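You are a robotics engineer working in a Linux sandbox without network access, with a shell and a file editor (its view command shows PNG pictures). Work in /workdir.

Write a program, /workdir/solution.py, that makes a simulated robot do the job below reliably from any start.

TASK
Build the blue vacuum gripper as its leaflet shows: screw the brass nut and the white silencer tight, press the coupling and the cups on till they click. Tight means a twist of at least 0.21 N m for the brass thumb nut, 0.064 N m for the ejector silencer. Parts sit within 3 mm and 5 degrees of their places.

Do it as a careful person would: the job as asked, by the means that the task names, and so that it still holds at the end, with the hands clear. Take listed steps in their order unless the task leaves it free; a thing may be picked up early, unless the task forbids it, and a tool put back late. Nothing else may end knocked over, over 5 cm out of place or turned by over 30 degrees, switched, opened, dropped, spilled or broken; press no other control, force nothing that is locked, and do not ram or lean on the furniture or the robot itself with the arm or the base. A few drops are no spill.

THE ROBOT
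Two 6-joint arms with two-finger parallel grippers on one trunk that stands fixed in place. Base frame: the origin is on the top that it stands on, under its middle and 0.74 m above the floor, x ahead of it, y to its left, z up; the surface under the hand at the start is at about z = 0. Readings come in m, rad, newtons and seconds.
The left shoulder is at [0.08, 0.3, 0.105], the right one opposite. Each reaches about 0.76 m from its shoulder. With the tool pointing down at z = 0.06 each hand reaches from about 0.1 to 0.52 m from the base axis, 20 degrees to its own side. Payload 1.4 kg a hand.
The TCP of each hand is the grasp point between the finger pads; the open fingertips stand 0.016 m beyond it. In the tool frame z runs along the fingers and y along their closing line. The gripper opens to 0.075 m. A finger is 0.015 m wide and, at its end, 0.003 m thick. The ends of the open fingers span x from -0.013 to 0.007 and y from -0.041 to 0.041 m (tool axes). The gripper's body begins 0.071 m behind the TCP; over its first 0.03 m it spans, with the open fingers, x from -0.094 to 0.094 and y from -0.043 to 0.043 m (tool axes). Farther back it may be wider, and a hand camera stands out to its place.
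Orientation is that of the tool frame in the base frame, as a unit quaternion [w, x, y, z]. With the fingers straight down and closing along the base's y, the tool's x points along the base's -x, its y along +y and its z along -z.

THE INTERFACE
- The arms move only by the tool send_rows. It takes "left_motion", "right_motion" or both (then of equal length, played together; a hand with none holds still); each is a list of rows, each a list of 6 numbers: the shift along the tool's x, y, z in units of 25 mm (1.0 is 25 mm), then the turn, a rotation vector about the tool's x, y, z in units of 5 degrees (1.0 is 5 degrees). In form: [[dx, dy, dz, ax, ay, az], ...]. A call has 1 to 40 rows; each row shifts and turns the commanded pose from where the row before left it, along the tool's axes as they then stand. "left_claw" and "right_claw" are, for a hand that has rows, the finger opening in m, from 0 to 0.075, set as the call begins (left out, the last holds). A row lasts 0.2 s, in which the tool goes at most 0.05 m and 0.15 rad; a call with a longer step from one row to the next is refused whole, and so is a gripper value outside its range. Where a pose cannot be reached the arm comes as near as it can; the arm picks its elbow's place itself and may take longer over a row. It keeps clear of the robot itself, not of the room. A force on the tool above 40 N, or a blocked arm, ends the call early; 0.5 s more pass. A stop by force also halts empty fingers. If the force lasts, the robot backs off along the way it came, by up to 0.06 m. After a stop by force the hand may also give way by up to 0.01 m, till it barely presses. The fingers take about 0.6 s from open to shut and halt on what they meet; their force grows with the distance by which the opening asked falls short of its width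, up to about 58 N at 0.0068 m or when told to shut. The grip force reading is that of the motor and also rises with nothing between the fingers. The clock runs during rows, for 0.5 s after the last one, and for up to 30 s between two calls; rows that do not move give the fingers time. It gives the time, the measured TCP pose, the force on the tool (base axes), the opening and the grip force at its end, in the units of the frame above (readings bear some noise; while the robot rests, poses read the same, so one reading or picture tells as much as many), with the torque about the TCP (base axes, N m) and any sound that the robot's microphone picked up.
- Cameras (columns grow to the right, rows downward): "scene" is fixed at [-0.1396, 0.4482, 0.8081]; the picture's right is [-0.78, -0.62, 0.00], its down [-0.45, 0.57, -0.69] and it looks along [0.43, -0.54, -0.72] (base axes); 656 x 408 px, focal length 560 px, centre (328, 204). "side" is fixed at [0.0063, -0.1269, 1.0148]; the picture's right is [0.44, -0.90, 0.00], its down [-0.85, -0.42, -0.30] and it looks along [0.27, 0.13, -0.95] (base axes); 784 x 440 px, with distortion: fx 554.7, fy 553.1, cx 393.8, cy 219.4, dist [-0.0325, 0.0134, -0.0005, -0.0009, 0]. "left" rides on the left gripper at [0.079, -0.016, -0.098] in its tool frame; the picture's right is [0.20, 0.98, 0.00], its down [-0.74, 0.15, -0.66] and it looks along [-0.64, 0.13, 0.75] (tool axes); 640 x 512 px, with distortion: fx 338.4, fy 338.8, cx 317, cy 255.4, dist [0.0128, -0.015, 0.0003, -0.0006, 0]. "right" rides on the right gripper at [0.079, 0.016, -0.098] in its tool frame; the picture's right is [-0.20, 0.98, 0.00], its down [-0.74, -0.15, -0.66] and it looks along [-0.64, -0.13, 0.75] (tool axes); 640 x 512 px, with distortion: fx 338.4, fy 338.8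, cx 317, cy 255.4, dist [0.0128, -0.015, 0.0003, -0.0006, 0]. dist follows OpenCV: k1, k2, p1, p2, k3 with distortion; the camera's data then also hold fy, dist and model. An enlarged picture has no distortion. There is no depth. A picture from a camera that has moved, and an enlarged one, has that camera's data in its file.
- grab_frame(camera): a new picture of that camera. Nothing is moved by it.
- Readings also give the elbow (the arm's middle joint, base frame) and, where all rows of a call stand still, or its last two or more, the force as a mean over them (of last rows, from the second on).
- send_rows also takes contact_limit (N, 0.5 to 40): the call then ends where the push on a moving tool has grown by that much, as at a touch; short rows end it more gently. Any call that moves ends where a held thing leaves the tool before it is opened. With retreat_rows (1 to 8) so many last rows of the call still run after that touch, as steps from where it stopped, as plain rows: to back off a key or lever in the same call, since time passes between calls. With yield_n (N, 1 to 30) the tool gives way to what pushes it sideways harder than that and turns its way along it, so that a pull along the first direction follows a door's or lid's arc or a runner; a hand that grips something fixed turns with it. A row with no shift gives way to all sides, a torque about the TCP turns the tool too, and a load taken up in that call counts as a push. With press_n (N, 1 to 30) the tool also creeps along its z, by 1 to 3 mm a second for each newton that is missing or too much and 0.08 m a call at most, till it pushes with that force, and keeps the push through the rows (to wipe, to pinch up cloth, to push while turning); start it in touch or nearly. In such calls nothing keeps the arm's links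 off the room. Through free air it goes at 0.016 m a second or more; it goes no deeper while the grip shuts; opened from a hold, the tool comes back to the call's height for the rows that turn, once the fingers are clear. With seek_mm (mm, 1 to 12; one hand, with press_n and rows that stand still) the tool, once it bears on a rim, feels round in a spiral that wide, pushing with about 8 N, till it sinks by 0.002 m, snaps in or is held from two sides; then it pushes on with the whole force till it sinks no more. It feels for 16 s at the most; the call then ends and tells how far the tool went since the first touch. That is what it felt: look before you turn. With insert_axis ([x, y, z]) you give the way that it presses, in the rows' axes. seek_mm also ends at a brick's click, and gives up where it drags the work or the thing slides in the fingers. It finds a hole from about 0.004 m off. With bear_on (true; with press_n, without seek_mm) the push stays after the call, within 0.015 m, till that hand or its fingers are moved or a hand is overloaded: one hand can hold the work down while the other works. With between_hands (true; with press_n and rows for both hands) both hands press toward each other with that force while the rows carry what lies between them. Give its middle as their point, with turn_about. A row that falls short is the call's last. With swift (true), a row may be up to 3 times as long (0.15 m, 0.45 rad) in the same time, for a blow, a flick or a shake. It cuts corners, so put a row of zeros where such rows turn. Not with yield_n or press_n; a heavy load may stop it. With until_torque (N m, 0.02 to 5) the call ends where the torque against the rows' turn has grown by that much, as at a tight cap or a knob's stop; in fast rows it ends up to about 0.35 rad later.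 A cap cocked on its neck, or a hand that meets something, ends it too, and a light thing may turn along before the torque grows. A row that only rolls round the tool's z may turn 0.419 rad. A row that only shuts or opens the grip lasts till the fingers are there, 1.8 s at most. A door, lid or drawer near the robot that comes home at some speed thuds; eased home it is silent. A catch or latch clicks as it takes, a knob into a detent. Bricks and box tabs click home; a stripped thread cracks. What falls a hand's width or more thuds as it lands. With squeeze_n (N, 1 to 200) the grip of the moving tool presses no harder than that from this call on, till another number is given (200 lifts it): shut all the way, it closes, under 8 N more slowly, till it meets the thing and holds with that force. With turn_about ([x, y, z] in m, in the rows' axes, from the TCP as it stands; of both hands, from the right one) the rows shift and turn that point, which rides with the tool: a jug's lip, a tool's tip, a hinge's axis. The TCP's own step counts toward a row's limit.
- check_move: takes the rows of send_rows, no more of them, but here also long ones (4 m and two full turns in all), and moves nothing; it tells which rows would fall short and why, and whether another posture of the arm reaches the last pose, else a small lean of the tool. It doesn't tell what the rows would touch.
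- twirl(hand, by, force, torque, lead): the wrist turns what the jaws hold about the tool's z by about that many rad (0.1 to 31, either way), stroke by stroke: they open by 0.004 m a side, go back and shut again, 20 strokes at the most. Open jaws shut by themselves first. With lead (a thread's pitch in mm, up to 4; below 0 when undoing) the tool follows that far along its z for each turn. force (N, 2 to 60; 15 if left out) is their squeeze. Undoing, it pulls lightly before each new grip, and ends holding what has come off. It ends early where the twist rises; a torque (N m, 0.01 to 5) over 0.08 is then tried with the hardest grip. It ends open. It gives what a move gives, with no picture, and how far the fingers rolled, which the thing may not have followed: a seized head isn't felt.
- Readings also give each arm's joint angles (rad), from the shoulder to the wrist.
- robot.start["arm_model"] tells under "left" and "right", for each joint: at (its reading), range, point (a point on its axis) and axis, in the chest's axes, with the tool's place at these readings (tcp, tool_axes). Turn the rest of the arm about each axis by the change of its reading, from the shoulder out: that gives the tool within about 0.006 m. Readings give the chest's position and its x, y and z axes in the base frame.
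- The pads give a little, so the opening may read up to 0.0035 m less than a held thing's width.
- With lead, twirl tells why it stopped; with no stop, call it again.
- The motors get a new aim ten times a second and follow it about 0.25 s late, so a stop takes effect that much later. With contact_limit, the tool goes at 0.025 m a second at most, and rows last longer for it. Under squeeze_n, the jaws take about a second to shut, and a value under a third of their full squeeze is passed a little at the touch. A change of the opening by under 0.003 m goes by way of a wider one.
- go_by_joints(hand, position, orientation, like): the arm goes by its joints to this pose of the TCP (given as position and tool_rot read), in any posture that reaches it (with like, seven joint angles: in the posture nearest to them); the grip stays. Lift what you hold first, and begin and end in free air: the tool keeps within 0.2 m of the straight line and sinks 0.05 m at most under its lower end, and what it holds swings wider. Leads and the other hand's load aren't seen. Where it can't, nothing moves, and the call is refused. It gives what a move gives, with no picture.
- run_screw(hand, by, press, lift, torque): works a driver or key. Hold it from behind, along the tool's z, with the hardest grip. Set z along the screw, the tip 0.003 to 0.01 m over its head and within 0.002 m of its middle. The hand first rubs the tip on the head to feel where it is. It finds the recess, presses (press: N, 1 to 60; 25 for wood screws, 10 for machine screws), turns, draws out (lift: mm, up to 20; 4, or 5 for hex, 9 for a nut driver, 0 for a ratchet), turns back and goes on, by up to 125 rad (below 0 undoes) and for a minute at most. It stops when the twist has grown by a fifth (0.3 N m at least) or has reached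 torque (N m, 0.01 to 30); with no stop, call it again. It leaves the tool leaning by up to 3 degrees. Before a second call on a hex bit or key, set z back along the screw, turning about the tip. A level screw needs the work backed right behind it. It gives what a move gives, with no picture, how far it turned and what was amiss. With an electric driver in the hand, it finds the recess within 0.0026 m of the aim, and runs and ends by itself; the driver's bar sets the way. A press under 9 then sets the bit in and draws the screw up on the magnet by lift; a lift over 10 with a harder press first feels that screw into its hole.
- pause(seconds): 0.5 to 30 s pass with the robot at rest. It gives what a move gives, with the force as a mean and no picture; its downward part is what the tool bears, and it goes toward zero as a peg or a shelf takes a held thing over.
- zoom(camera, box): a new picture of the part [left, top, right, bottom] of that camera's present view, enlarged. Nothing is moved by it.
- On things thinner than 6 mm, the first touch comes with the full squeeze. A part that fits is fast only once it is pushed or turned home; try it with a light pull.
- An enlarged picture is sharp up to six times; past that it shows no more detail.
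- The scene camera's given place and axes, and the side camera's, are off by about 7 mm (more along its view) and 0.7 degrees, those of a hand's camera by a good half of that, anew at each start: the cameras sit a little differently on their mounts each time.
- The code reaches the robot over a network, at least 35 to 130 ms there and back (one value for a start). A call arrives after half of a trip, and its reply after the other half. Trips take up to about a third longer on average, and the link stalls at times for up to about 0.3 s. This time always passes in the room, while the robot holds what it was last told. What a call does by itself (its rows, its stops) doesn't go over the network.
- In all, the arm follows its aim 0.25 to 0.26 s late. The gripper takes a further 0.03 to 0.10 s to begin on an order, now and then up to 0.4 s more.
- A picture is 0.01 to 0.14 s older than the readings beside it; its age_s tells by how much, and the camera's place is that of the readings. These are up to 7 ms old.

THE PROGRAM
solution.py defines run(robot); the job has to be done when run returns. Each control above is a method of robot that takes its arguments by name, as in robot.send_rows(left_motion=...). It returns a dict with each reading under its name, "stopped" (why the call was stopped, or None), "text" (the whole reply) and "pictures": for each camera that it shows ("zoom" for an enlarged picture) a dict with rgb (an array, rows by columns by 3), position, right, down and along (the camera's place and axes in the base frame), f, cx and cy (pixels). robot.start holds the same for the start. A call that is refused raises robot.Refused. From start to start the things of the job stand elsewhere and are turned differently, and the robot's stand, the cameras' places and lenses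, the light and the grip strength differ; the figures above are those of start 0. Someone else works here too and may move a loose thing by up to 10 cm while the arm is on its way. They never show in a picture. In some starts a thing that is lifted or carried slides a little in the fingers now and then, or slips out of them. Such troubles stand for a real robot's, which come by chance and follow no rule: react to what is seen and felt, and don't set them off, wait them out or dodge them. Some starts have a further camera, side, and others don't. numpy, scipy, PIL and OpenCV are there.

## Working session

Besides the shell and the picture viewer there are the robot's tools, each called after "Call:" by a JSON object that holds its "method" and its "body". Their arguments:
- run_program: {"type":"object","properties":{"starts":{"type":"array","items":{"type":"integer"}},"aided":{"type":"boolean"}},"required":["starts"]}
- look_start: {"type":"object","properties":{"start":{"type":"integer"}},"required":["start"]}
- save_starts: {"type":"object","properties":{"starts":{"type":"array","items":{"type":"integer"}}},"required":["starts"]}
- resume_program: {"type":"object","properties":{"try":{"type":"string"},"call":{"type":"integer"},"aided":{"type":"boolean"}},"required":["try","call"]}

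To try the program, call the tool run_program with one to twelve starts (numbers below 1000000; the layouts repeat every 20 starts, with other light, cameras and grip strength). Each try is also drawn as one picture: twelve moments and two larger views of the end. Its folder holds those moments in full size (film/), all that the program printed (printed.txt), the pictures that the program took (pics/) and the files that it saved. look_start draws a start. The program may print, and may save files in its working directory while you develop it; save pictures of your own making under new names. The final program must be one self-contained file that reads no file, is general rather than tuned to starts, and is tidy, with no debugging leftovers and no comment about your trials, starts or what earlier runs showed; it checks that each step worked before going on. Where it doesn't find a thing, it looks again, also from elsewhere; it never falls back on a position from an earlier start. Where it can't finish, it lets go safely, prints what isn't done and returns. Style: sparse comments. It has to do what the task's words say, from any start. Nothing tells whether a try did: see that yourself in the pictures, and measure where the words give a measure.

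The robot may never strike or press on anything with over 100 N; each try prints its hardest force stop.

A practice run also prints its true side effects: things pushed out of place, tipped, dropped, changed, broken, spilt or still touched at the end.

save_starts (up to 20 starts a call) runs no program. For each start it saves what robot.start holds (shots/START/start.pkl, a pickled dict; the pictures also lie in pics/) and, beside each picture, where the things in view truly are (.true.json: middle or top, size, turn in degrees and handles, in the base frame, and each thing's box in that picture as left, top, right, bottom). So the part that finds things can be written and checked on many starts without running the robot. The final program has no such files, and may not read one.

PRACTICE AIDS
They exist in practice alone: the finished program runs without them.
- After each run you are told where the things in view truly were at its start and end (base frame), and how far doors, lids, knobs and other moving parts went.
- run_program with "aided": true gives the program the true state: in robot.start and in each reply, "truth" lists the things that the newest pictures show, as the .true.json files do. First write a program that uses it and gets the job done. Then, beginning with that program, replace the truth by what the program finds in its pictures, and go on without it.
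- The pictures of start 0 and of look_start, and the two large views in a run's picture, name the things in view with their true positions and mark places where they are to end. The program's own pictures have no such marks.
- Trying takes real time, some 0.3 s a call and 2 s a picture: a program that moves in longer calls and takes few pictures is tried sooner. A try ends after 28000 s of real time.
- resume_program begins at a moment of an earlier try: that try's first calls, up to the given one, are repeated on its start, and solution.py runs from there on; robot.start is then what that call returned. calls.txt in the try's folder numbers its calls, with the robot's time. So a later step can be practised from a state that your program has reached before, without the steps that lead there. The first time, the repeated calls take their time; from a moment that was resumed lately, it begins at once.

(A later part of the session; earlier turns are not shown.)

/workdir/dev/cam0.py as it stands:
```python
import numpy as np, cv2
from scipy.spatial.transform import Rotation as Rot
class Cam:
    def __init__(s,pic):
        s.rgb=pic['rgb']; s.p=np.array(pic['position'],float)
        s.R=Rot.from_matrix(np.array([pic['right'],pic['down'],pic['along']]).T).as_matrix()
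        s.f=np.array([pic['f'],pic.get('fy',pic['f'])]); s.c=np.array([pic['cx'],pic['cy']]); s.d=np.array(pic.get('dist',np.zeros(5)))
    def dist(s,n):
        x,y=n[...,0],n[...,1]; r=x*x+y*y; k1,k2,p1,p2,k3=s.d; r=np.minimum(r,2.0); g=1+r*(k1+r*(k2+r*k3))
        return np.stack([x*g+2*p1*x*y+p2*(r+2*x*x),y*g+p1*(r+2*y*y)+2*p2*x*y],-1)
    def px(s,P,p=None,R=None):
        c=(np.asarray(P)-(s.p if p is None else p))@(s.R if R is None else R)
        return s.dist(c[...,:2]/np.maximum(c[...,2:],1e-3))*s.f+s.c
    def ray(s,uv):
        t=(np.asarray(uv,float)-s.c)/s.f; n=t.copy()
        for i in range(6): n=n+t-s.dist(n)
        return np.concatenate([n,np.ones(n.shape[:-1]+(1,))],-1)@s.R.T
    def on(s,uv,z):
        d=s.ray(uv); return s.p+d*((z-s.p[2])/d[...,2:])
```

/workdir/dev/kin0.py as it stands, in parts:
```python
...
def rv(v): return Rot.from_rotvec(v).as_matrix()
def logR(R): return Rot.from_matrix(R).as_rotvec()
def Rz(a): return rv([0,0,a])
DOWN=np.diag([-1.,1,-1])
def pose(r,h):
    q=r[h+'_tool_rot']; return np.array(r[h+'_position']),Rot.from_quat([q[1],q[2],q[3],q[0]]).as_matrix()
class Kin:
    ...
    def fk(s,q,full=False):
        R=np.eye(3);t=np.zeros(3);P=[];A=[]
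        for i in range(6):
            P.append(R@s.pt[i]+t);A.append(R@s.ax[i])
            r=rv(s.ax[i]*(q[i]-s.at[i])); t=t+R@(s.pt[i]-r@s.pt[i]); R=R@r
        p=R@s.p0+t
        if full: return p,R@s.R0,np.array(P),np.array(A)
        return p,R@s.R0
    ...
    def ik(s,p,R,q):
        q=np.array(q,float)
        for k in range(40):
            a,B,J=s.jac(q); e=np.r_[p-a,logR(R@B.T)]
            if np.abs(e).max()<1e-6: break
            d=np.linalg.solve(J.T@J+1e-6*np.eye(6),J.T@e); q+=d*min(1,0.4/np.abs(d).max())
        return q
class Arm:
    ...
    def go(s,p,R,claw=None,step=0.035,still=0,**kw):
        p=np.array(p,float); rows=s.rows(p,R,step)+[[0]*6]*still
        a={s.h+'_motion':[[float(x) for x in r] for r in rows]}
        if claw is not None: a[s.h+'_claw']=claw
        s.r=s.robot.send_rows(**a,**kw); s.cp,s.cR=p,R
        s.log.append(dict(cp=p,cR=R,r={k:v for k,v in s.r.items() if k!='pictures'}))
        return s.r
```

```bash
cd /workdir; cat > dev/fit0.py <<'E'
import sys; sys.path.insert(0,'/workdir/dev')
from cam0 import *; from kin0 import *
from scipy.ndimage import map_coordinates
def seg(a,b,n):
    a,b=np.array(a,float),np.array(b,float); t=(np.arange(n)+.5)/n
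    return a+t[:,None]*(b-a),np.tile((b-a)/np.linalg.norm(b-a),(n,1))
def circ(c,r,n):
    a=np.arange(n)*2*np.pi/n
    return np.array(c)+r*np.c_[np.cos(a),np.sin(a),0*a],np.c_[-np.sin(a),np.cos(a),0*a]
def body_model(W=.033,hx=.017,hy=.045,hr=.0054,L=.1):
    C=[(W,-L,0),(W,L,0),(-W,L,0),(-W,-L,0)]
    parts=[seg(C[i],C[(i+1)%4],40 if i%2==0 else 20) for i in range(4)]
    for sx in(-1,1):
        for sy in(-1,1):
            X,T=circ((sx*hx,sy*hy,0),hr,16); parts.append((X,-T))
    return np.vstack([p[0] for p in parts]),np.vstack([p[1] for p in parts])
def feat(rgb):
    f=cv2.GaussianBlur(rgb.astype(np.float32),(0,0),0.7)
    return f[...,2]-0.5*(f[...,0]+f[...,1])*1.0, f
def edges(cam,F,X,T,p,R,L):
    u=cam.px(X,p,R); t=cam.px(X+1e-4*T,p,R)-u; t/=np.linalg.norm(t,axis=1)[:,None]
    n=np.c_[-t[:,1],t[:,0]]
    s=np.arange(-L-1,L+1.01,0.5); U=u[:,None]+n[:,None]*s[None,:,None]
    v=map_coordinates(F,[U[...,1],U[...,0]],order=1,cval=np.nan)
    g=np.nan_to_num(v[:,:-2]-v[:,2:]); k=np.argmax(g[:,1:-1],1)+1; i=np.arange(len(k))
    a,b,c=g[i,k-1],g[i,k],g[i,k+1]; d=np.clip(0.5*(a-c)/np.minimum(a-2*b+c,-1e-6),-1,1)
    return u+n*(s[k+1]+0.5*d)[:,None],n,b
def fit(cam,O,p,R,model,Ls=(40,25,12,6,3,2,2)):
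    F,f=feat(cam.rgb); X,T=model; X=X+O
    for L in Ls:
        FF=cv2.GaussianBlur(F,(0,0),L/10) if L>6 else F
        e,n,b=edges(cam,FF,X,T,p,R,L); ok=b>(2 if L>6 else 4)
        if L>12: ok[120:]=False
        for it in range(6):
            r=((cam.px(X,p,R)-e)*n).sum(1); J=[]
            for j in range(6):
                d=np.zeros(6);d[j]=1e-6
                J.append((((cam.px(X,p+d[:3],rv(d[3:])@R)-e)*n).sum(1)-r)/1e-6)
            J=np.array(J).T; sg=max(0.25,L/6*(0.8**it)); w=ok/(1+(r/sg)**2)**2/sg**2
            P=np.diag([1/.01**2]*3+[1/.08**2]*3)*(10 if L>6 else 1)
            d=-np.linalg.solve(J.T@(w[:,None]*J)+P,J.T@(w*r)); p=p+d[:3];R=rv(d[3:])@R
    inl=ok&(np.abs(r)<0.7)
    return p,R,inl,r,e,n
E
cat > tmp/t.py <<'E'
import sys; sys.path.insert(0,'dev')
from fit0 import *
np.set_printoptions(precision=1,suppress=True,linewidth=200)
O=np.array([.34,-.055,.046]); M=body_model(); OUT={}
for st in (0,20):
  D=pickle.load(open(f'runs/004_start{st}/data.pkl','rb')); OUT[st]=[]
  for i,d in enumerate(D[:28]):
    c=Cam(d['pic']); best=None
    for w in [(0,0,0),(.05,0,0),(-.05,0,0),(0,.05,0),(0,-.05,0)]:
        o=fit(c,O,c.p,rv(w)@c.R,M)
        if best is None or o[2].sum()>best[2].sum(): best=o
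    p,R,inl,r,e,n=best
    d.update(p=p,R=R,inl=inl,e=e,n=n); OUT[st].append(d)
    if st==0 or i%4==0: print(st,i,inl.sum(),'%.2f'%r[inl].std(),(p-c.p)*1000,np.degrees(logR(R@c.R.T)))
pickle.dump(OUT,open('tmp/fit.pkl','wb'))
E
time python3 tmp/t.py
```

```text
0 0 173 0.17 [-1.5  5.5 -7.6] [-0.3 -2.2 -0.6]
0 1 167 0.24 [-3.6  8.  -4.2] [-1.  -1.6 -0.4]
0 2 157 0.20 [ 0.4  3.7 -6.5] [ 0.1 -2.1 -0.7]
0 3 121 0.16 [-1.   6.  -6.5] [ 0.1 -1.9 -0.8]
0 4 158 0.19 [-1.7  5.2 -7.6] [-0.5 -2.1 -0.4]
0 5 147 0.21 [-2.8  6.8 -6.4] [-0.4 -2.2 -0.9]
0 6 114 0.23 [-0.8  4.6 -5. ] [-0.  -1.7 -0.7]
0 7 104 0.24 [ 0.2  5.5 -6.6] [-0.7 -1.6 -0.5]
0 8 183 0.22 [ 0.5  6.  -5.9] [ 0.2 -1.8 -0.8]
0 9 133 0.19 [-2.8  7.3 -5.1] [-0.1 -2.  -0.6]
0 10 161 0.19 [ 0.2  3.1 -5.7] [ 0.1 -2.2 -0.5]
0 11 129 0.18 [-1.2  3.1 -5.9] [-0.  -2.4 -0.3]
0 12 182 0.21 [-0.2  5.1 -6.7] [ 0.  -2.1 -0.8]
0 13 104 0.20 [-3.   6.8 -5.6] [-0.3 -1.8 -0.4]
0 14 159 0.16 [ -5.1 -10.1  -4.7] [-0.1 -4.6  0.4]
0 15 144 0.20 [-10.3 -12.7  -4.7] [-0.6 -4.7  0.5]
0 16 177 0.16 [ -8.5 -12.6  -7.5] [-0.1 -4.8 -0.1]
0 17 177 0.19 [ -4.6 -13.2  -4.7] [-0.8 -4.4  0.4]
0 18 130 0.19 [ -7.5 -13.6  -5.4] [-0.1 -4.6  0.3]
0 19 171 0.19 [ -9.  -12.1  -7.7] [ 0.2 -4.8  0. ]
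0 20 143 0.19 [ -8.5 -12.7  -4.6] [-0.9 -4.2  0.6]
0 21 147 0.17 [ -8.7 -11.3  -7.2] [ 0.1 -4.8 -0.1]
0 22 183 0.18 [ -5.6 -12.4  -6.2] [-0.5 -4.5  0.4]
0 23 140 0.18 [ -7.  -11.6  -6.3] [ 0.3 -4.9  0. ]
0 24 146 0.21 [ -4.9 -10.8  -3.8] [-0.  -4.6  0.5]
0 25 160 0.19 [ -8.5 -11.2  -7.2] [ 0.5 -4.7 -0. ]
0 26 139 0.21 [ -5.5 -11.3  -4.9] [ 0.5 -4.7  0.7]
0 27 157 0.18 [ -6.9 -11.1  -4.1] [-0.1 -4.6  0.4]
20 0 174 0.17 [-2.1 11.2 -4.8] [-0.4 -1.8 -1.1]
20 4 153 0.20 [-0.6 11.2 -5.1] [-0.5 -2.  -0.8]
20 8 183 0.19 [ 0.2 11.6 -2.7] [ 0.2 -1.5 -1.2]
20 12 179 0.20 [-0.3 11.  -4.4] [ 0.  -1.9 -1.2]
20 16 178 0.20 [-14.4 -14.3   0.3] [ 0.1 -4.8  0.3]
20 20 140 0.25 [-16.4 -10.9   1. ] [-1.  -4.3  0.9]
20 24 149 0.17 [-10.1 -13.8   4.1] [ 0.1 -4.5  0.8]
real	0m22.493s
user	0m21.167s
sys	0m1.470s
```

```bash
cd /workdir; cat > tmp/t2.py <<'E'
import sys; sys.path.insert(0,'dev')
from fit0 import *
from scipy.optimize import least_squares
np.set_printoptions(precision=2,suppress=True,linewidth=200)
OUT=pickle.load(open('tmp/fit.pkl','rb')); S=pickle.load(open('shots/0/start.pkl','rb'))
for st in (0,20):
 for h in ('right','left'):
  D=[d for d in OUT[st] if d['h']==h]; k=Kin(S,h)
  M=[]
  for d in D:
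    p,R=pose(d['r'],h); c=Cam(d['pic']); M.append(np.r_[R.T@(c.p-p),logR(R.T@c.R)])
  M=np.array(M); mp=M[:,:3].mean(0); mR=rv(M[:,3:].mean(0))
  if st==0: print('mount',mp*1000,M.std(0)*1000,mR.T)
  for d in D:
    c=Cam(d['pic']); R=c.R@mR.T; d['qm']=k.ik(c.p-R@mp,R,d['q'])
  def res(x):
    o=[]
    for d in D:
        p,R=k.fk(d['qm']+x[:6]); cp=p+R@(mp+x[6:9]); cR=R@rv(x[9:12])@mR
        o.append(np.r_[(d['p']+x[12:15]-cp)*1000,np.degrees(logR(d['R']@cR.T))*4])
    return np.r_[np.ravel(o),x[:6]/.05,x[6:9]/.004,x[9:12]/.007,x[12:15]/.0005]
  s=least_squares(res,np.zeros(15)); x=s.x; r=s.fun[:-15].reshape(-1,6)
  print(st,h,'dq deg',np.degrees(x[:6]),'mount',x[6:9]*1000,np.degrees(x[9:12]),'rms',r.std(0)/[1,1,1,4,4,4])
  if st==0:
   for d in D:
    R=d['R']@(rv(x[9:12])@mR).T; qt=k.ik(d['p']+x[12:15]-R@(mp+x[6:9]),R,d['qm'])
    print('   ',np.degrees(qt-d['qm']-x[:6]),np.degrees(d['qm']-d['q']),d['q'])
E
time python3 tmp/t2.py
```

```text
mount [ 78.35  16.02 -97.65] [0.22 0.28 0.2  1.44 1.4  0.52] [[-0.2   0.98 -0.  ]
 [-0.74 -0.15 -0.66]
 [-0.64 -0.13  0.75]]
0 right dq deg [ 1.19 -0.8   0.61 -1.03  1.85  1.54] mount [-2.   -0.87  5.99] [-0.2   0.04  0.04] rms [0.74 0.7  0.67 0.11 0.21 0.18]
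    [-0.11 -0.1   0.19 -0.33  0.06  0.05] [-0.06 -0.23 -0.21 -0.72  0.3  -0.32] [0.69 0.52 1.14 1.46 1.54 0.25]
    [ 0.27 -0.03 -0.26  0.18  0.14  0.28] [ 0.16  0.79 -0.2   0.29  0.37  0.45] [ 0.57  0.31  1.41  1.35  1.32 -0.3 ]
    [-0.17 -0.2   0.22 -0.2  -0.07 -0.16] [-0.13 -0.74  1.14 -1.04 -0.28 -0.48] [0.69 0.42 1.28 1.27 1.68 0.82]
    [-0.15  0.01  0.18 -0.16 -0.06  0.05] [-0.28 -0.35 -0.2  -0.18 -0.2   0.51] [0.79 0.63 0.91 1.48 1.69 0.18]
    [ 0.12 -0.16  0.27 -0.17  0.16 -0.05] [ 0.31  0.85 -0.15  0.5   0.5  -0.53] [0.63 0.49 1.2  1.34 1.6  0.58]
    [-0.07 -0.15  0.34 -0.42  0.28  0.26] [-0.4  -0.48  0.28 -0.44  0.38  0.37] [ 0.75  0.58  1.02  1.47  1.49 -0.1 ]
    [-0.32  0.29 -0.25  0.4  -0.36 -0.06] [-0.4   0.15  0.41  0.08 -0.41  0.17] [ 0.76  0.57  1.13  1.35  1.91 -0.25]
    [-0.02  0.26 -0.43  0.42 -0.02 -0.14] [ 0.16  1.12 -0.54  0.68  0.51 -0.52] [0.5  0.41 1.35 1.21 1.54 0.6 ]
    [ 0.07  0.25 -0.33  0.26  0.1   0.04] [-0.21  0.76 -0.18  0.6  -0.54  0.55] [0.82 0.25 1.47 1.11 1.73 0.54]
    [ 0.34  0.11 -0.16  0.25  0.09  0.29] [ 0.13 -0.65  0.57 -0.87 -0.42  0.49] [ 0.77  0.4   1.38  1.22  1.77 -0.16]
    [ 0.15 -0.08 -0.15  0.19  0.08 -0.04] [ 0.13  0.73 -0.32  0.74  0.07 -0.35] [0.71 0.12 1.64 1.12 1.73 1.13]
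    [ 0.12 -0.22  0.16 -0.18 -0.05 -0.14] [ 0.31 -0.45  0.36 -0.47 -0.04 -0.51] [0.65 0.42 1.33 1.31 1.74 1.2 ]
    [-0.06  0.02 -0.    0.02  0.09  0.12] [-0.36 -0.31  0.31 -0.36  0.19  0.45] [0.77 0.44 1.2  1.36 1.71 0.44]
    [-0.02 -0.31  0.71 -0.47 -0.12 -0.15] [ 0.13 -0.79  0.61 -0.51  0.34  0.23] [ 0.7   0.67  0.91  1.48  1.56 -0.25]
mount [ 79.62 -16.4  -98.31] [0.3  0.39 0.25 0.71 1.04 0.55] [[ 0.2   0.98 -0.  ]
 [-0.74  0.15 -0.66]
 [-0.64  0.13  0.75]]
0 left dq deg [ 2.17 -1.85  2.35 -3.55  4.    1.66] mount [-1.2  -2.42  1.42] [0.1  0.1  0.02] rms [0.81 1.05 0.85 0.22 0.23 0.14]
    [-0.08  0.07 -0.5   0.46 -0.07  0.1 ] [ 0.06 -0.42  0.15  0.52 -0.6  -0.08] [0.81 0.49 1.23 1.23 1.58 1.16]
    [ 0.01 -0.13  0.6  -0.61  0.13  0.27] [-0.11  0.13 -0.82  0.25  0.38  0.38] [ 0.97  0.77  0.71  1.48  1.54 -0.11]
    [ 0.36  0.27 -0.56  0.26  0.11  0.24] [ 0.32  0.86 -0.43  0.46  0.31 -0.45] [0.86 0.55 1.04 1.41 1.53 0.79]
    [-0.08  0.74 -0.94  0.83 -0.05  0.12] [-0.17 -0.29 -0.45  0.36 -0.16 -0.12] [0.99 0.79 0.73 1.43 1.88 0.9 ]
    [ 0.19 -0.24  0.43 -0.19  0.13  0.01] [ 0.39  1.42 -0.48  0.26  0.55  0.33] [0.81 0.66 0.86 1.35 1.61 0.58]
    [ 0.1  -0.44  0.74 -0.62  0.09  0.01] [ 0.54  1.26 -0.39  0.25  0.63 -0.18] [0.78 0.66 0.93 1.39 1.37 0.84]
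    [ 0.01  0.99 -1.34  1.06 -0.08  0.19] [-0.31  1.4  -1.12  0.96 -0.7   0.32] [1.03 0.54 1.19 1.12 1.89 0.07]
    [ 0.11 -0.03  0.08 -0.1   0.04  0.05] [ 0.26  1.3  -0.33  0.39  0.42 -0.36] [0.84 0.67 0.95 1.41 1.44 1.17]
    [-0.11  0.24 -0.25  0.22 -0.14  0.17] [-0.04  0.39 -1.32  0.97 -0.2   0.43] [0.91 0.7  0.87 1.4  1.68 0.8 ]
    [ 0.08 -0.55  0.84 -0.48  0.13 -0.08] [ 0.3   1.81 -1.93  1.56  0.66 -0.22] [0.75 0.65 0.97 1.33 1.54 0.96]
    [-0.19 -0.27  0.4  -0.1   0.01 -0.14] [-0.25 -0.07  0.3   0.28 -0.45 -0.29] [0.8  0.68 0.93 1.27 1.6  1.19]
    [-0.11 -0.78  1.22 -0.85 -0.15  0.03] [ 0.16 -0.75  0.68 -0.23  0.38  0.39] [0.71 0.75 0.86 1.46 1.33 0.99]
    [-0.17 -0.29  0.22 -0.14  0.26 -0.08] [-0.31  0.57  0.27  0.18 -0.47 -0.32] [0.73 0.59 1.06 1.21 1.43 1.12]
    [-0.   -0.16  0.13 -0.02  0.05 -0.1 ] [-0.15 -0.27  0.64 -0.29 -0.66 -0.51] [0.83 0.6  1.04 1.24 1.52 1.23]
20 right dq deg [ 1.23 -0.71  0.46 -0.92  1.79  2.09] mount [-3.66  3.11  3.82] [-0.13  0.23 -0.04] rms [0.85 0.68 0.53 0.13 0.22 0.19]
20 left dq deg [ 2.27 -1.73  1.99 -3.25  4.01  2.08] mount [ 2.71 -3.86 -6.35] [-0.05  0.12  0.04] rms [0.68 1.12 0.86 0.22 0.17 0.13]
real	0m3.771s
user	0m3.726s
sys	0m0.178s
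```

```bash
cd /workdir; cat > dev/e2.py <<'E'
DQ={'right':np.radians([1.19,-0.8,0.61,-1.03,1.85,1.54]),'left':np.radians([2.17,-1.85,2.35,-3.55,4.,1.66])}
MP={'right':np.array([76.35,15.15,-91.66])/1000,'left':np.array([78.4,-18.8,-96.9])/1000}
def truego(a,p,R,**kw):
    q=a.k.ik(np.array(p),R,a.q()); p2,R2=a.k.fk(q-DQ[a.h]); return a.go(p2,R2,**kw)
def truecam(a,pic):
    p,R=pose(a.r,a.h); c=Cam(pic); mR=R.T@c.R; q=a.k.ik(p,R,a.q()); p,R=a.k.fk(q+DQ[a.h]); c.p=p+R@MP[a.h]; c.R=R@mR; return c
def run(robot):
    D=[]; a=Arm(robot,'right'); b=Arm(robot,'left')
    def shot(a,name,X,half):
        full=robot.grab_frame(camera=a.h)['pictures'][a.h]; c=truecam(a,full); u=c.px(np.array(X))
        z=robot.zoom(camera=a.h,box=[max(0,u[0]-half*1.25),max(0,u[1]-half),min(640,u[0]+half*1.25),min(512,u[1]+half)])['pictures']['zoom']
        D.append(dict(name=name,h=a.h,full=full,zoom=z,p=c.p,R=c.R,X=X,tool=pose(a.r,a.h)))
    for name,X,yaw in (('stem',(.238,.01,.024),1.1),('silencer',(.252,-.095,.015),.9),('cup',(.154,-.104,.012),1.2),('nut',(.128,.021,.008),1.4),('coupling',(.294,-.238,.012),.3),('plate',(.411,-.278,.005),.1),('port',(.34,-.141,.05),.5),('stud',(.34,-.055,.055),.7),('nipple',(.34,.031,.05),.9)):
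        for tilt in (0,0.5):
            R=Rz(yaw)@rv([0,-tilt,0])@DOWN
            back=Rz(yaw)[:,0]
            p=np.array(X)-back*(0.02 if tilt else 0.01); p[2]=max(0.045,X[2]+0.04) if tilt else X[2]+0.05
            if name in('stem',): p[2]+=0.005
            truego(a,np.r_[p[:2],0.13],R); truego(a,p,R,still=1); shot(a,name,X,50 if name!='plate' else 130)
        truego(a,np.r_[p[:2],0.14],R)
    truego(a,[.22,-.1,.13],Rz(0.7)@DOWN)
    truego(b,[.3,.2,.14],DOWN); truego(b,[.22,.02,.15],Rz(-np.pi/2)@rv([0,-.8,0])@DOWN,still=1)
    for yaw in (0,np.pi/2):
        for claw in (0.075,0.02):
            truego(a,[.22,-.1,.13],Rz(yaw)@DOWN,claw=claw,still=4); b.r=a.r
            shot(b,'finger',(.22,-.1,.15),110); D[-1]['other']=pose(a.r,'right'); D[-1]['w']=a.r['right_grip_width']
            for cam in ('scene',):
                D[-1]['scene']=robot.zoom(camera=cam,box=[220,20,480,260])['pictures']['zoom']
    pickle.dump(D,open('data.pkl','wb'))
E
cat dev/kin0.py dev/cam0.py dev/e2.py > solution.py
```

```text
(no output)
```

Call:
{"method": "run_program", "body": {"starts": [0]}}

```text
start 0: the program ran to its end; ended at 80 s after 100 calls; force stops 0; side effects: none; picture: runs/005_start0/film.png
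truly, at the start (base frame, m): cup stem middle [0.329, 0.22, 0.024], turned -32.0 degrees; cup stem middle [0.233, 0.092, 0.024], turned 35.0 degrees; cup stem middle [0.248, 0.187, 0.024], turned -68.0 degrees; cup stem middle [0.238, 0.01, 0.024], turned 177.0 degrees; clamp plate middle [0.411, -0.278, 0.005], turned -31.0 degrees; brass thumb nut middle [0.128, 0.021, 0.008], turned 23.0 degrees; ejector silencer middle [0.252, -0.095, 0.015], turned -82.0 degrees; hose coupling middle [0.294, -0.238, 0.012], turned 178.0 degrees; suction cup middle [0.437, -0.023, 0.012], turned 27.0 degrees; suction cup middle [0.463, -0.087, 0.012], turned 170.0 degrees; suction cup middle [0.154, -0.104, 0.012], turned 117.0 degrees; suction cup middle [0.466, -0.143, 0.012], turned -65.0 degrees; blue pump head middle [0.36, 0.32, 0.013], turned -90.0 degrees; inlet filter middle [0.465, 0.33, 0.02], turned -90.0 degrees; valve plate middle [0.36, 0.408, 0.005], turned -90.0 degrees; pump diaphragm middle [0.468, 0.405, 0.007], turned -90.0 degrees
truly, at the end (base frame, m): cup stem middle [0.329, 0.22, 0.024], turned -32.0 degrees; cup stem middle [0.233, 0.092, 0.024], turned 35.0 degrees; cup stem middle [0.248, 0.187, 0.024], turned -68.0 degrees; cup stem middle [0.238, 0.01, 0.024], turned 177.0 degrees; clamp plate middle [0.411, -0.278, 0.005], turned -31.0 degrees; brass thumb nut middle [0.128, 0.021, 0.008], turned 23.0 degrees; ejector silencer middle [0.252, -0.095, 0.015], turned -82.0 degrees; hose coupling middle [0.294, -0.238, 0.012], turned 178.0 degrees; suction cup middle [0.437, -0.023, 0.012], turned 27.0 degrees; suction cup middle [0.463, -0.087, 0.012], turned 170.0 degrees; suction cup middle [0.154, -0.104, 0.012], turned 117.0 degrees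; suction cup middle [0.466, -0.143, 0.012], turned -65.0 degrees; gripper body middle [0.34, -0.055, 0.035], turned -90.0 degrees; stem rack middle [0.38, 0.135, 0.009], turned -90.0 degrees; green lens middle [0.17, -0.455, 0.028], turned -90.0 degrees; blue pump head middle [0.36, 0.32, 0.013], turned -90.0 degrees
```

```bash
cd /workdir; python3 -c "
import cv2, numpy as np, pickle
D=pickle.load(open('runs/005_start0/data.pkl','rb'))
ims=[cv2.resize(d['zoom']['rgb'][:,:,::-1],(384,307),interpolation=cv2.INTER_AREA) for d in D]
for i,im in enumerate(ims): cv2.putText(im,str(i),(5,25),0,0.8,(0,255,255),2)
sel=[0,1,2,3,4,5,6,7,8,9,10,11,13,15,16,17]
cv2.imwrite('tmp/a.png',np.vstack([np.hstack([ims[i] for i in sel[k:k+4]]) for k in range(0,16,4)]))
cv2.imwrite('tmp/b.png',np.vstack([np.hstack([D[i]['full']['rgb'][:,:,::-1] for i in (k,k+1)]) for k in (18,20)]))
"
```

```text
(no output)
```

View /workdir/tmp/a.png

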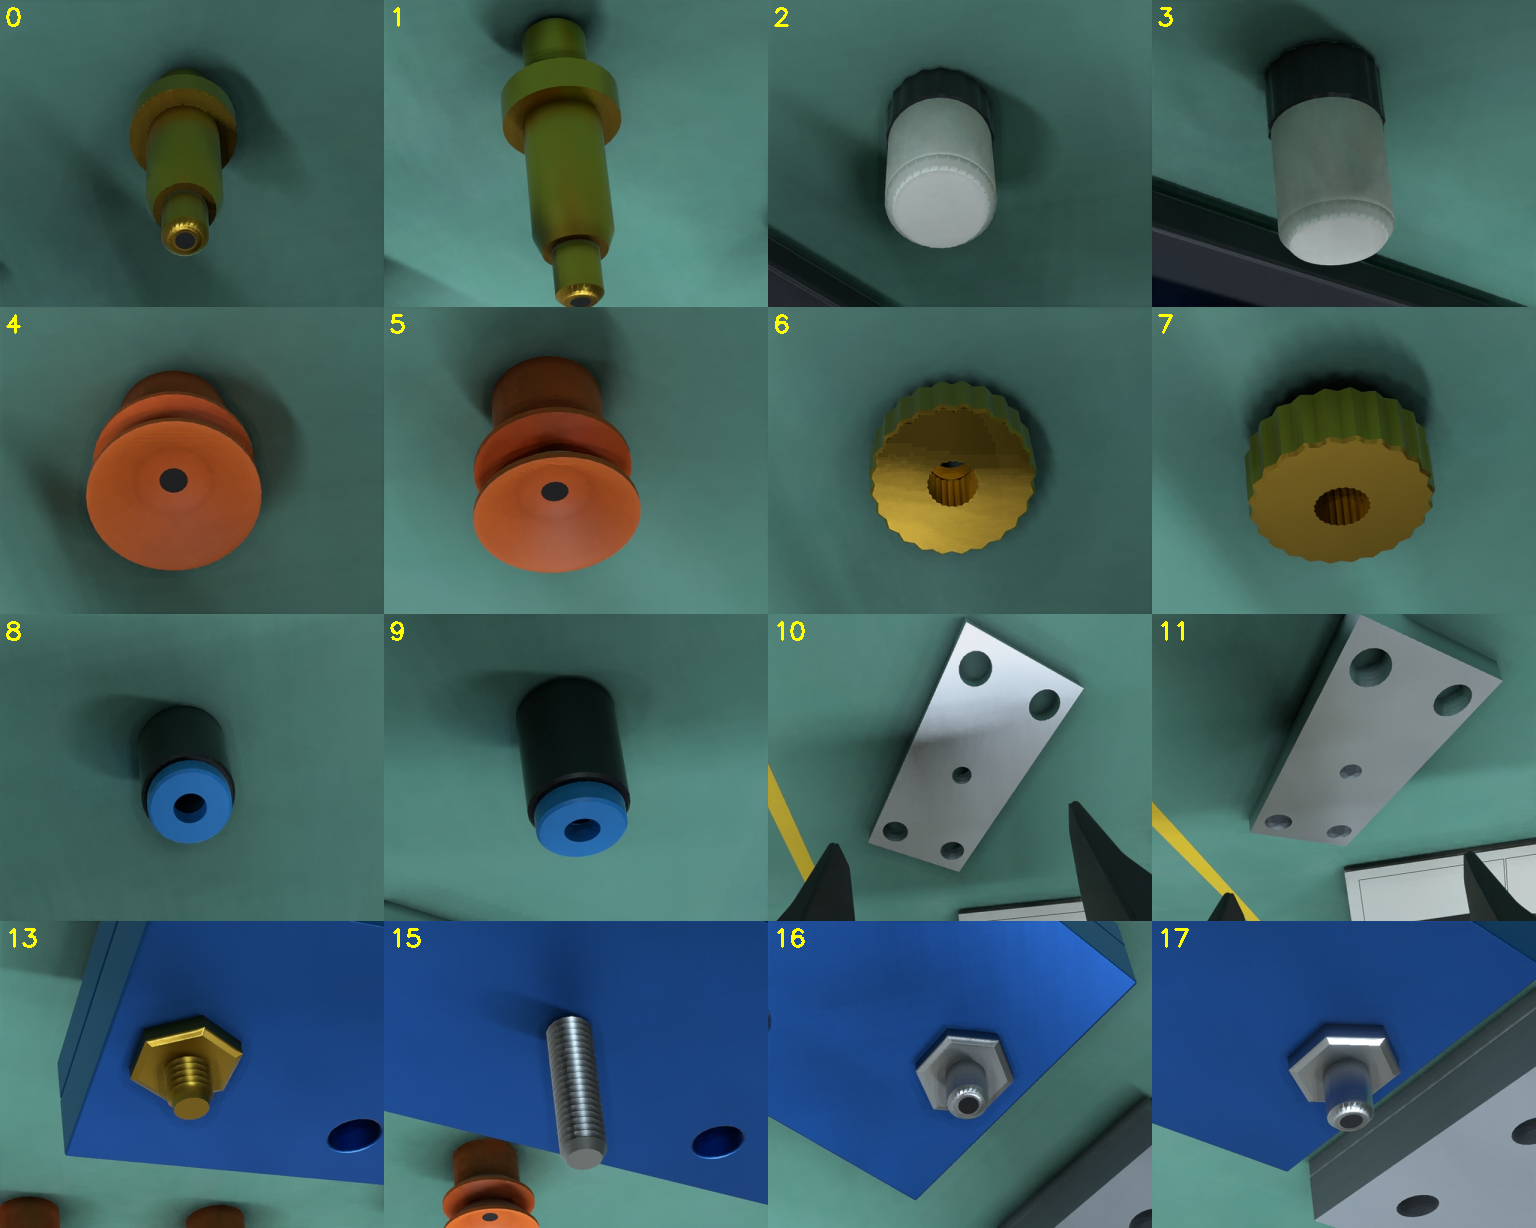

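View /workdir/tmp/b.png

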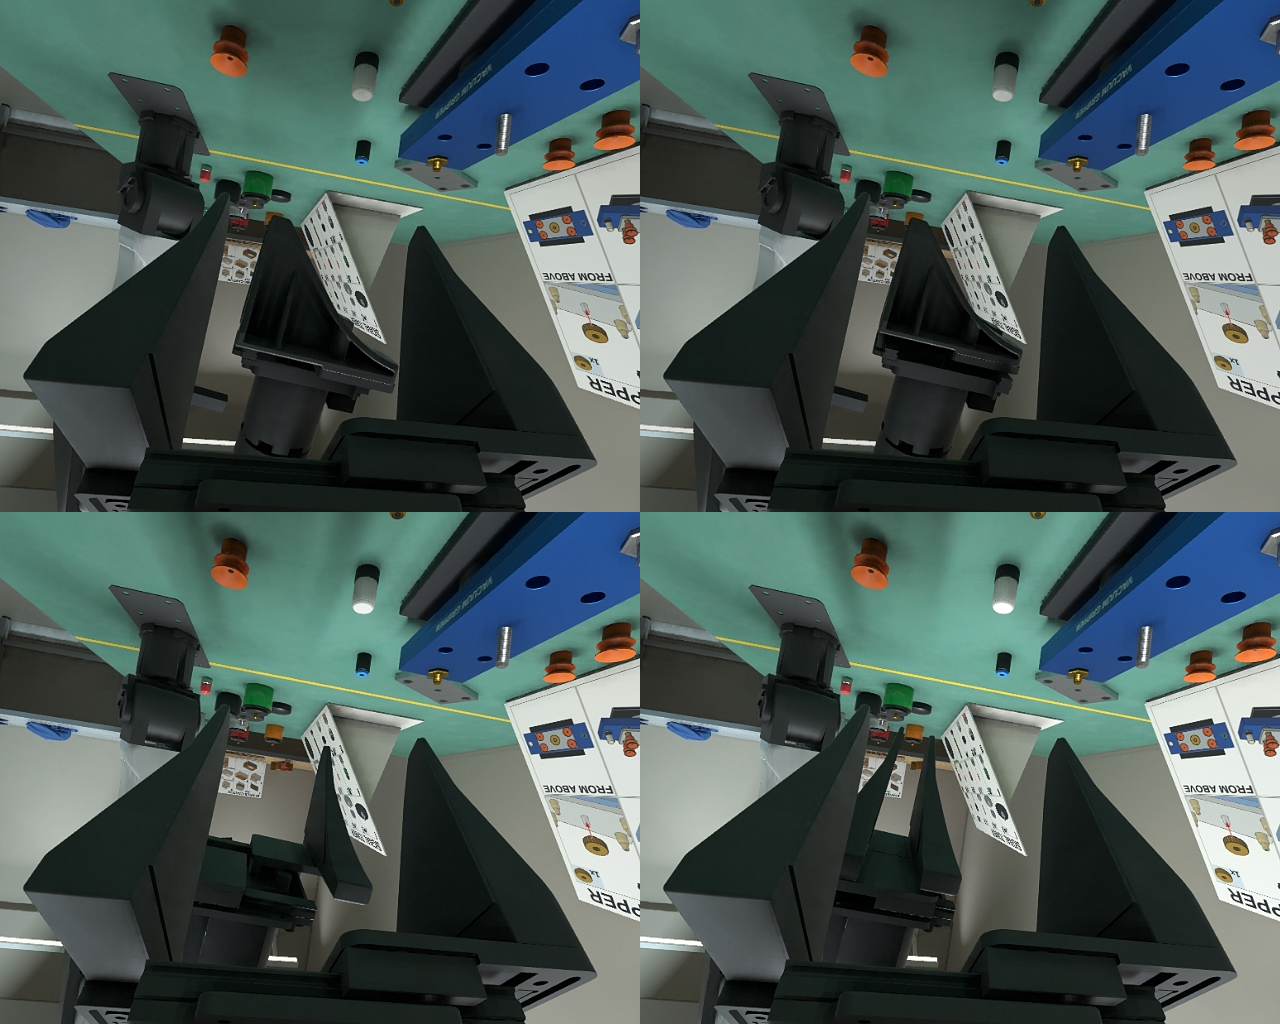

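```bash
cd /workdir; cat > tmp/t3.py <<'E'
import sys; sys.path.insert(0,'dev')
from fit0 import *
D=pickle.load(open('runs/005_start0/data.pkl','rb'))
def rect(c,O,U,V,u0,u1,v0,v1,s,step=5):
    uu=np.arange(u0,u1,1/s); vv=np.arange(v1,v0,-1/s)
    P=O+uu[None,:,None]*U*1e-3+vv[:,None,None]*V*1e-3
    q=c.px(P).astype('f'); im=cv2.remap(c.rgb[:,:,::-1],q[...,0],q[...,1],cv2.INTER_CUBIC)
    im=(255*(im/255.)**0.6).astype(np.uint8); o=im.copy()
    for u in range(int(np.ceil(u0/step))*step,u1,step):
        cv2.line(o,(int((u-u0)*s),0),(int((u-u0)*s),9999),(255,255,255),1); cv2.putText(im,str(u),(int((u-u0)*s)+2,12),0,.4,(0,0,255),1)
    for v in range(int(np.ceil(v0/step))*step,v1,step):
        cv2.line(o,(0,int((v1-v)*s)),(9999,int((v1-v)*s)),(255,255,255),1); cv2.putText(im,str(v),(0,int((v1-v)*s)-2),0,.4,(0,0,255),1)
    return cv2.addWeighted(im,.75,o,.25,0)
if __name__=='__main__':
  ims=[]
  for i in (1,3,5,7,9,13,15,17):
    d=D[i]; c=Cam(d['zoom']); c.p,c.R=d['p'],d['R']; O=np.array(d['X']); O[2]=0 if i<12 else .046
    U=np.cross(O-c.p,[0,0,1]); U/=np.linalg.norm(U); print(d['name'],np.degrees(np.arctan2(c.p[2]-O[2],np.linalg.norm((c.p-O)[:2]))))
    ims.append(rect(c,O,U,np.array([0,0,1.]),-19,19,-8,52 if i<8 else 37,10))
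  cv2.imwrite('tmp/a.png',np.vstack([np.hstack(ims[:4]),np.hstack(ims[4:])]))
  ims=[]
  k=Kin(pickle.load(open('shots/0/start.pkl','rb')),'right'); dq=np.radians([1.19,-0.8,0.61,-1.03,1.85,1.54])
  for i in (18,19,21):
    d=D[i]; c=Cam(d['zoom']); c.p,c.R=d['p'],d['R']; p,R=k.fk(k.ik(*d['other'],k.at)+dq); print(d['w'],R.T@(c.p-p))
    if i<20: ims.append(rect(c,p+R[:,1]*d['w']/2,R[:,0],-R[:,2],-90,50,-30,100,4,10))
    else: ims.append(rect(c,p,R[:,1],-R[:,2],-50,50,-30,100,4,10))
  cv2.imwrite('tmp/b.png',np.hstack(ims))
E
python3 tmp/t3.py
```

```text
stem 41.25221047293356
silencer 37.55010786019257
cup 45.53598859559726
nut 42.57883568060707
coupling 42.915845385873425
port 38.14352389484704
stud 39.856397617708865
nipple 35.86556167697475
0.075 [0.00927903 0.26024952 0.00554009]
0.02 [0.01064842 0.26021265 0.00545875]
0.0197 [-0.25965807  0.01406663  0.00875025]
```

View /workdir/tmp/a.png

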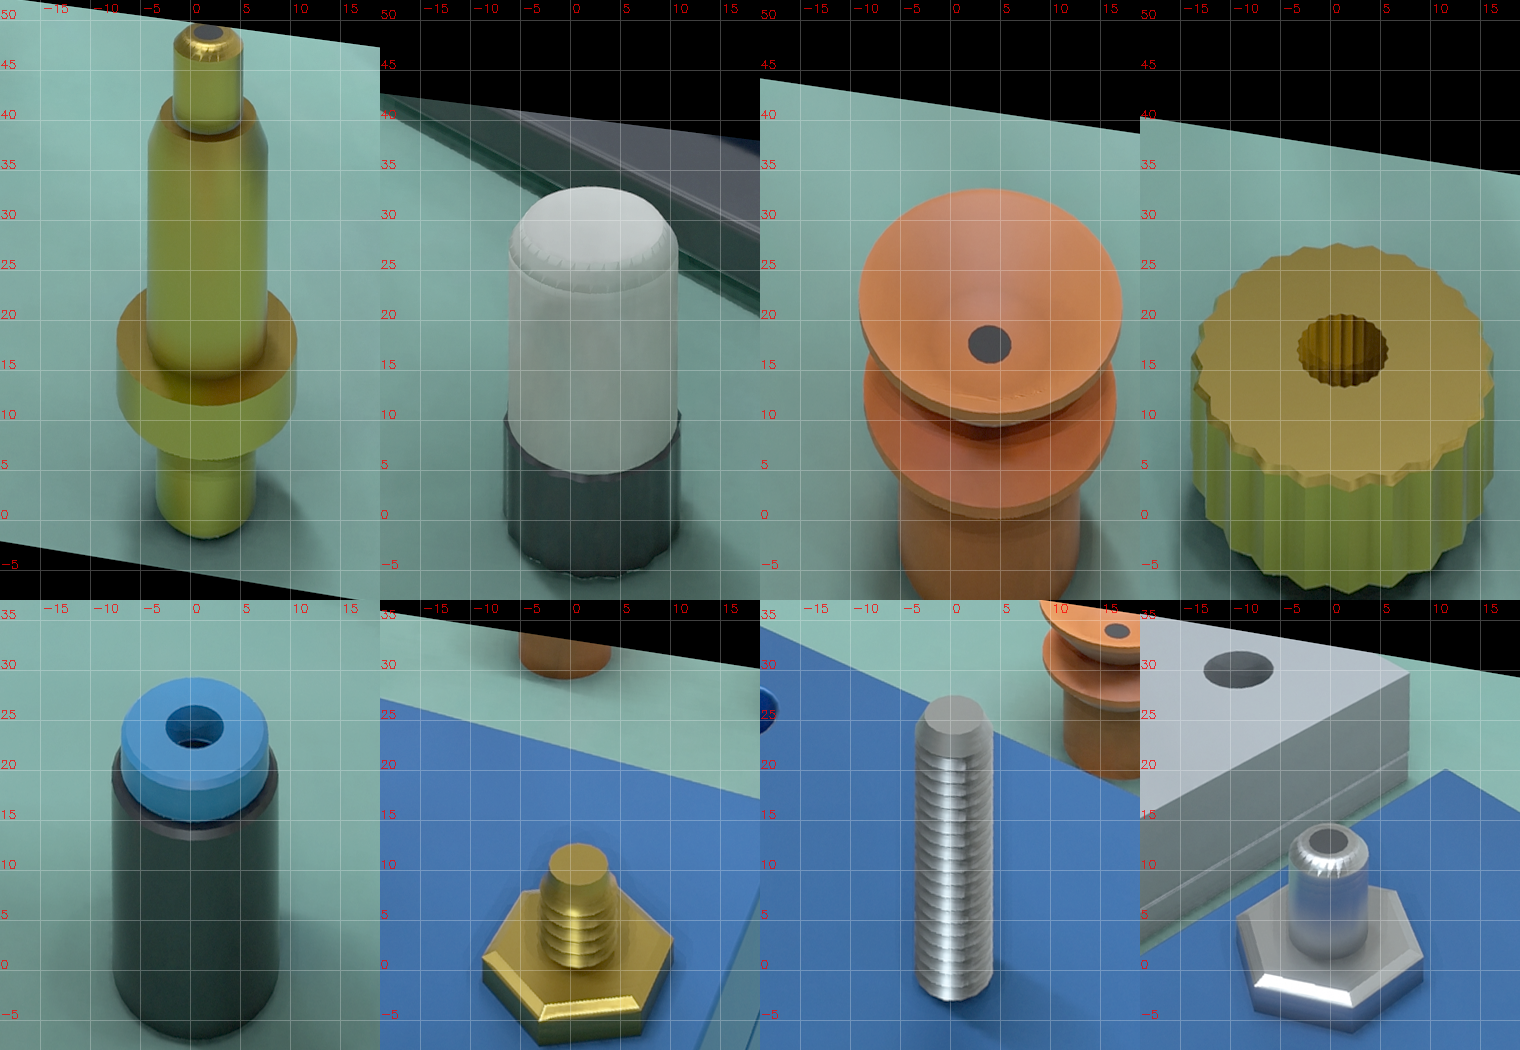

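View /workdir/tmp/b.png

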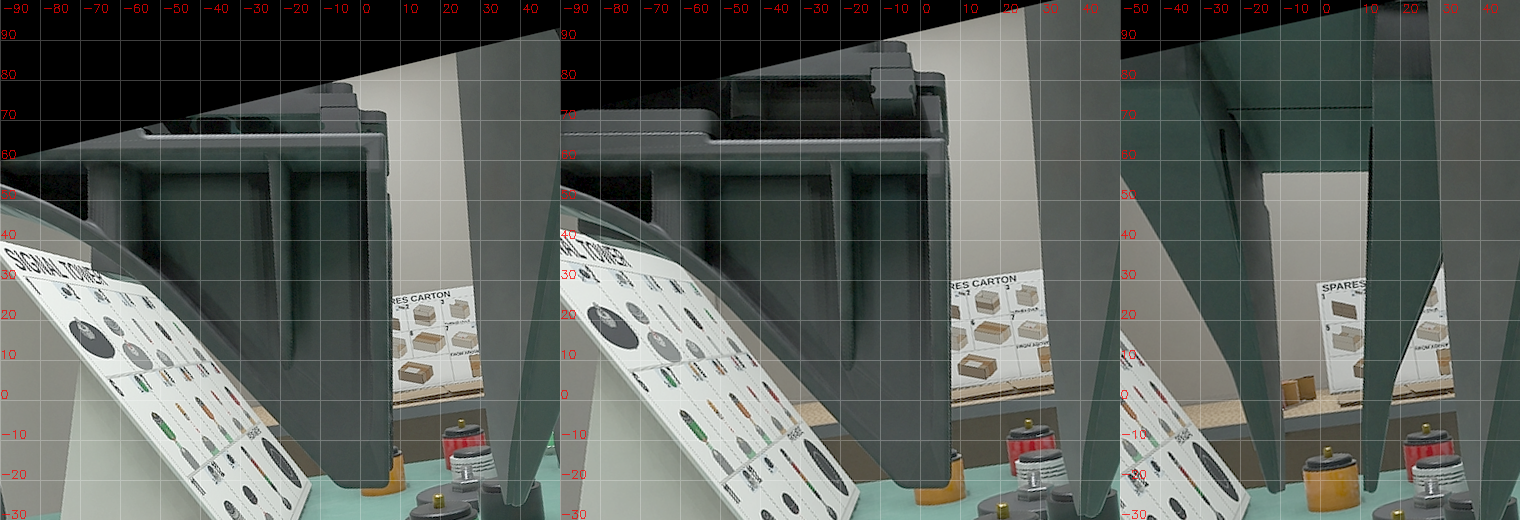

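```bash
cd /workdir; cat > tmp/t4.py <<'E'
import sys; sys.path.insert(0,'dev')
from fit0 import *
np.set_printoptions(precision=1,suppress=True,linewidth=200)
ims=[]
for i in range(20):
    s=pickle.load(open(f'shots/{i}/start.pkl','rb')); o=[]
    for h in ('left','right'):
        p,R=pose(s,h); pic=s['pictures'][h]; c=Cam(pic); o+= [R.T@(c.p-p)*1000,(R.T@c.R)[:,2]*100,pic['f'],pic['cx'],pic['cy'],c.rgb.shape[:2]]
    if i<8: print(i,*o)
    if i<12: ims.append(s['pictures']['right']['rgb'][130:512:,::,::-1][::2,::2])
cv2.imwrite('tmp/a.png',np.vstack([np.hstack(ims[k:k+4]) for k in range(0,12,4)]))
E
python3 tmp/t4.py
```

```text
0 [ 79.6 -16.4 -98.4] [-64.2  13.4  75.5] 338.4 317.0 255.4 (512, 640) [ 78.4  16.1 -97.7] [-64.3 -13.4  75.4] 338.4 317.0 255.4 (512, 640)
1 [ 78.3 -17.8 -98.4] [-64.3  13.4  75.4] 338.4 317.0 255.4 (512, 640) [ 78.1  17.  -97.9] [-64.3 -13.3  75.5] 338.4 317.0 255.4 (512, 640)
2 [ 80.  -15.4 -98. ] [-64.5  13.3  75.3] 338.4 317.0 255.4 (512, 640) [ 78.4  15.6 -97.9] [-64.3 -13.3  75.4] 338.4 317.0 255.4 (512, 640)
3 [ 79.4 -16.8 -98.4] [-64.2  13.3  75.5] 338.4 317.0 255.4 (512, 640) [ 78.3  16.4 -97.8] [-64.2 -13.2  75.5] 338.4 317.0 255.4 (512, 640)
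4 [ 79.9 -17.  -98.1] [-64.3  13.4  75.4] 338.4 317.0 255.4 (512, 640) [ 77.9  16.1 -97.8] [-64.4 -13.2  75.4] 338.4 317.0 255.4 (512, 640)
5 [ 78.4 -14.8 -98.2] [-64.3  13.2  75.4] 338.4 317.0 255.4 (512, 640) [ 79.   15.7 -97.8] [-64.2 -13.5  75.4] 338.4 317.0 255.4 (512, 640)
6 [ 79.1 -15.2 -97.9] [-64.4  13.3  75.4] 338.4 317.0 255.4 (512, 640) [ 78.6  16.  -97.7] [-64.3 -13.4  75.4] 338.4 317.0 255.4 (512, 640)
7 [ 77.7 -15.7 -97.8] [-64.4  13.1  75.4] 338.4 317.0 255.4 (512, 640) [ 79.2  16.3 -97.6] [-64.4 -13.5  75.3] 338.4 317.0 255.4 (512, 640)
```

View /workdir/tmp/a.png

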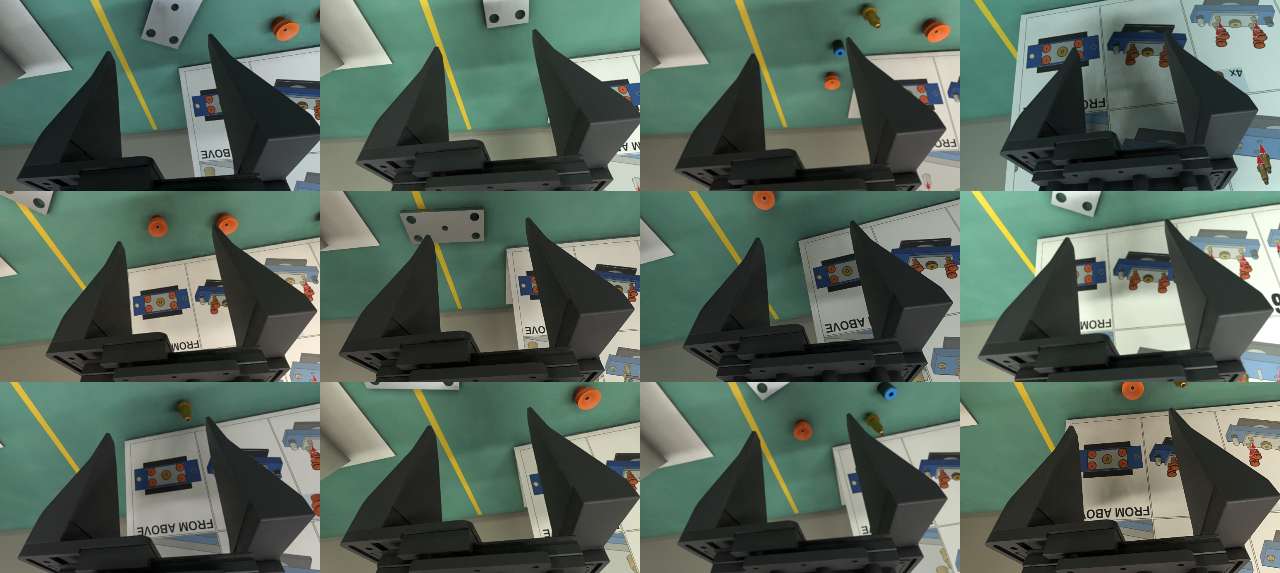

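```bash
cd /workdir; cat > dev/e3.py <<'E'
def run(robot):
    rng=np.random.default_rng(2); D=[]
    a=Arm(robot,'right')
    a.go(a.cp+[-0.06,0,0.02],a.cR)
    a.go([.3,-.08,.13],Rz(.5)@DOWN)
    q=a.k.ik(a.cp,a.cR,a.q())
    def step(q,still=0):
        p,R=a.k.fk(q); r=a.go(p,R,still=still); D.append((q.copy(),a.log[-1]['r']))
    for sg in (1,-1,-1,1):
        for i in range(12):
            q=q+sg*np.array([.002,.004,-.004,.004,.003,.003]); step(q)
    for j in range(6):
        for sg in (1,1,1,-1,-1,-1,-1,-1,-1,1,1,1):
            q[j]+=sg*.007; step(q)
    pickle.dump(D,open('data.pkl','wb'))
E
cat dev/kin0.py dev/e3.py > solution.py
```

```text
(no output)
```

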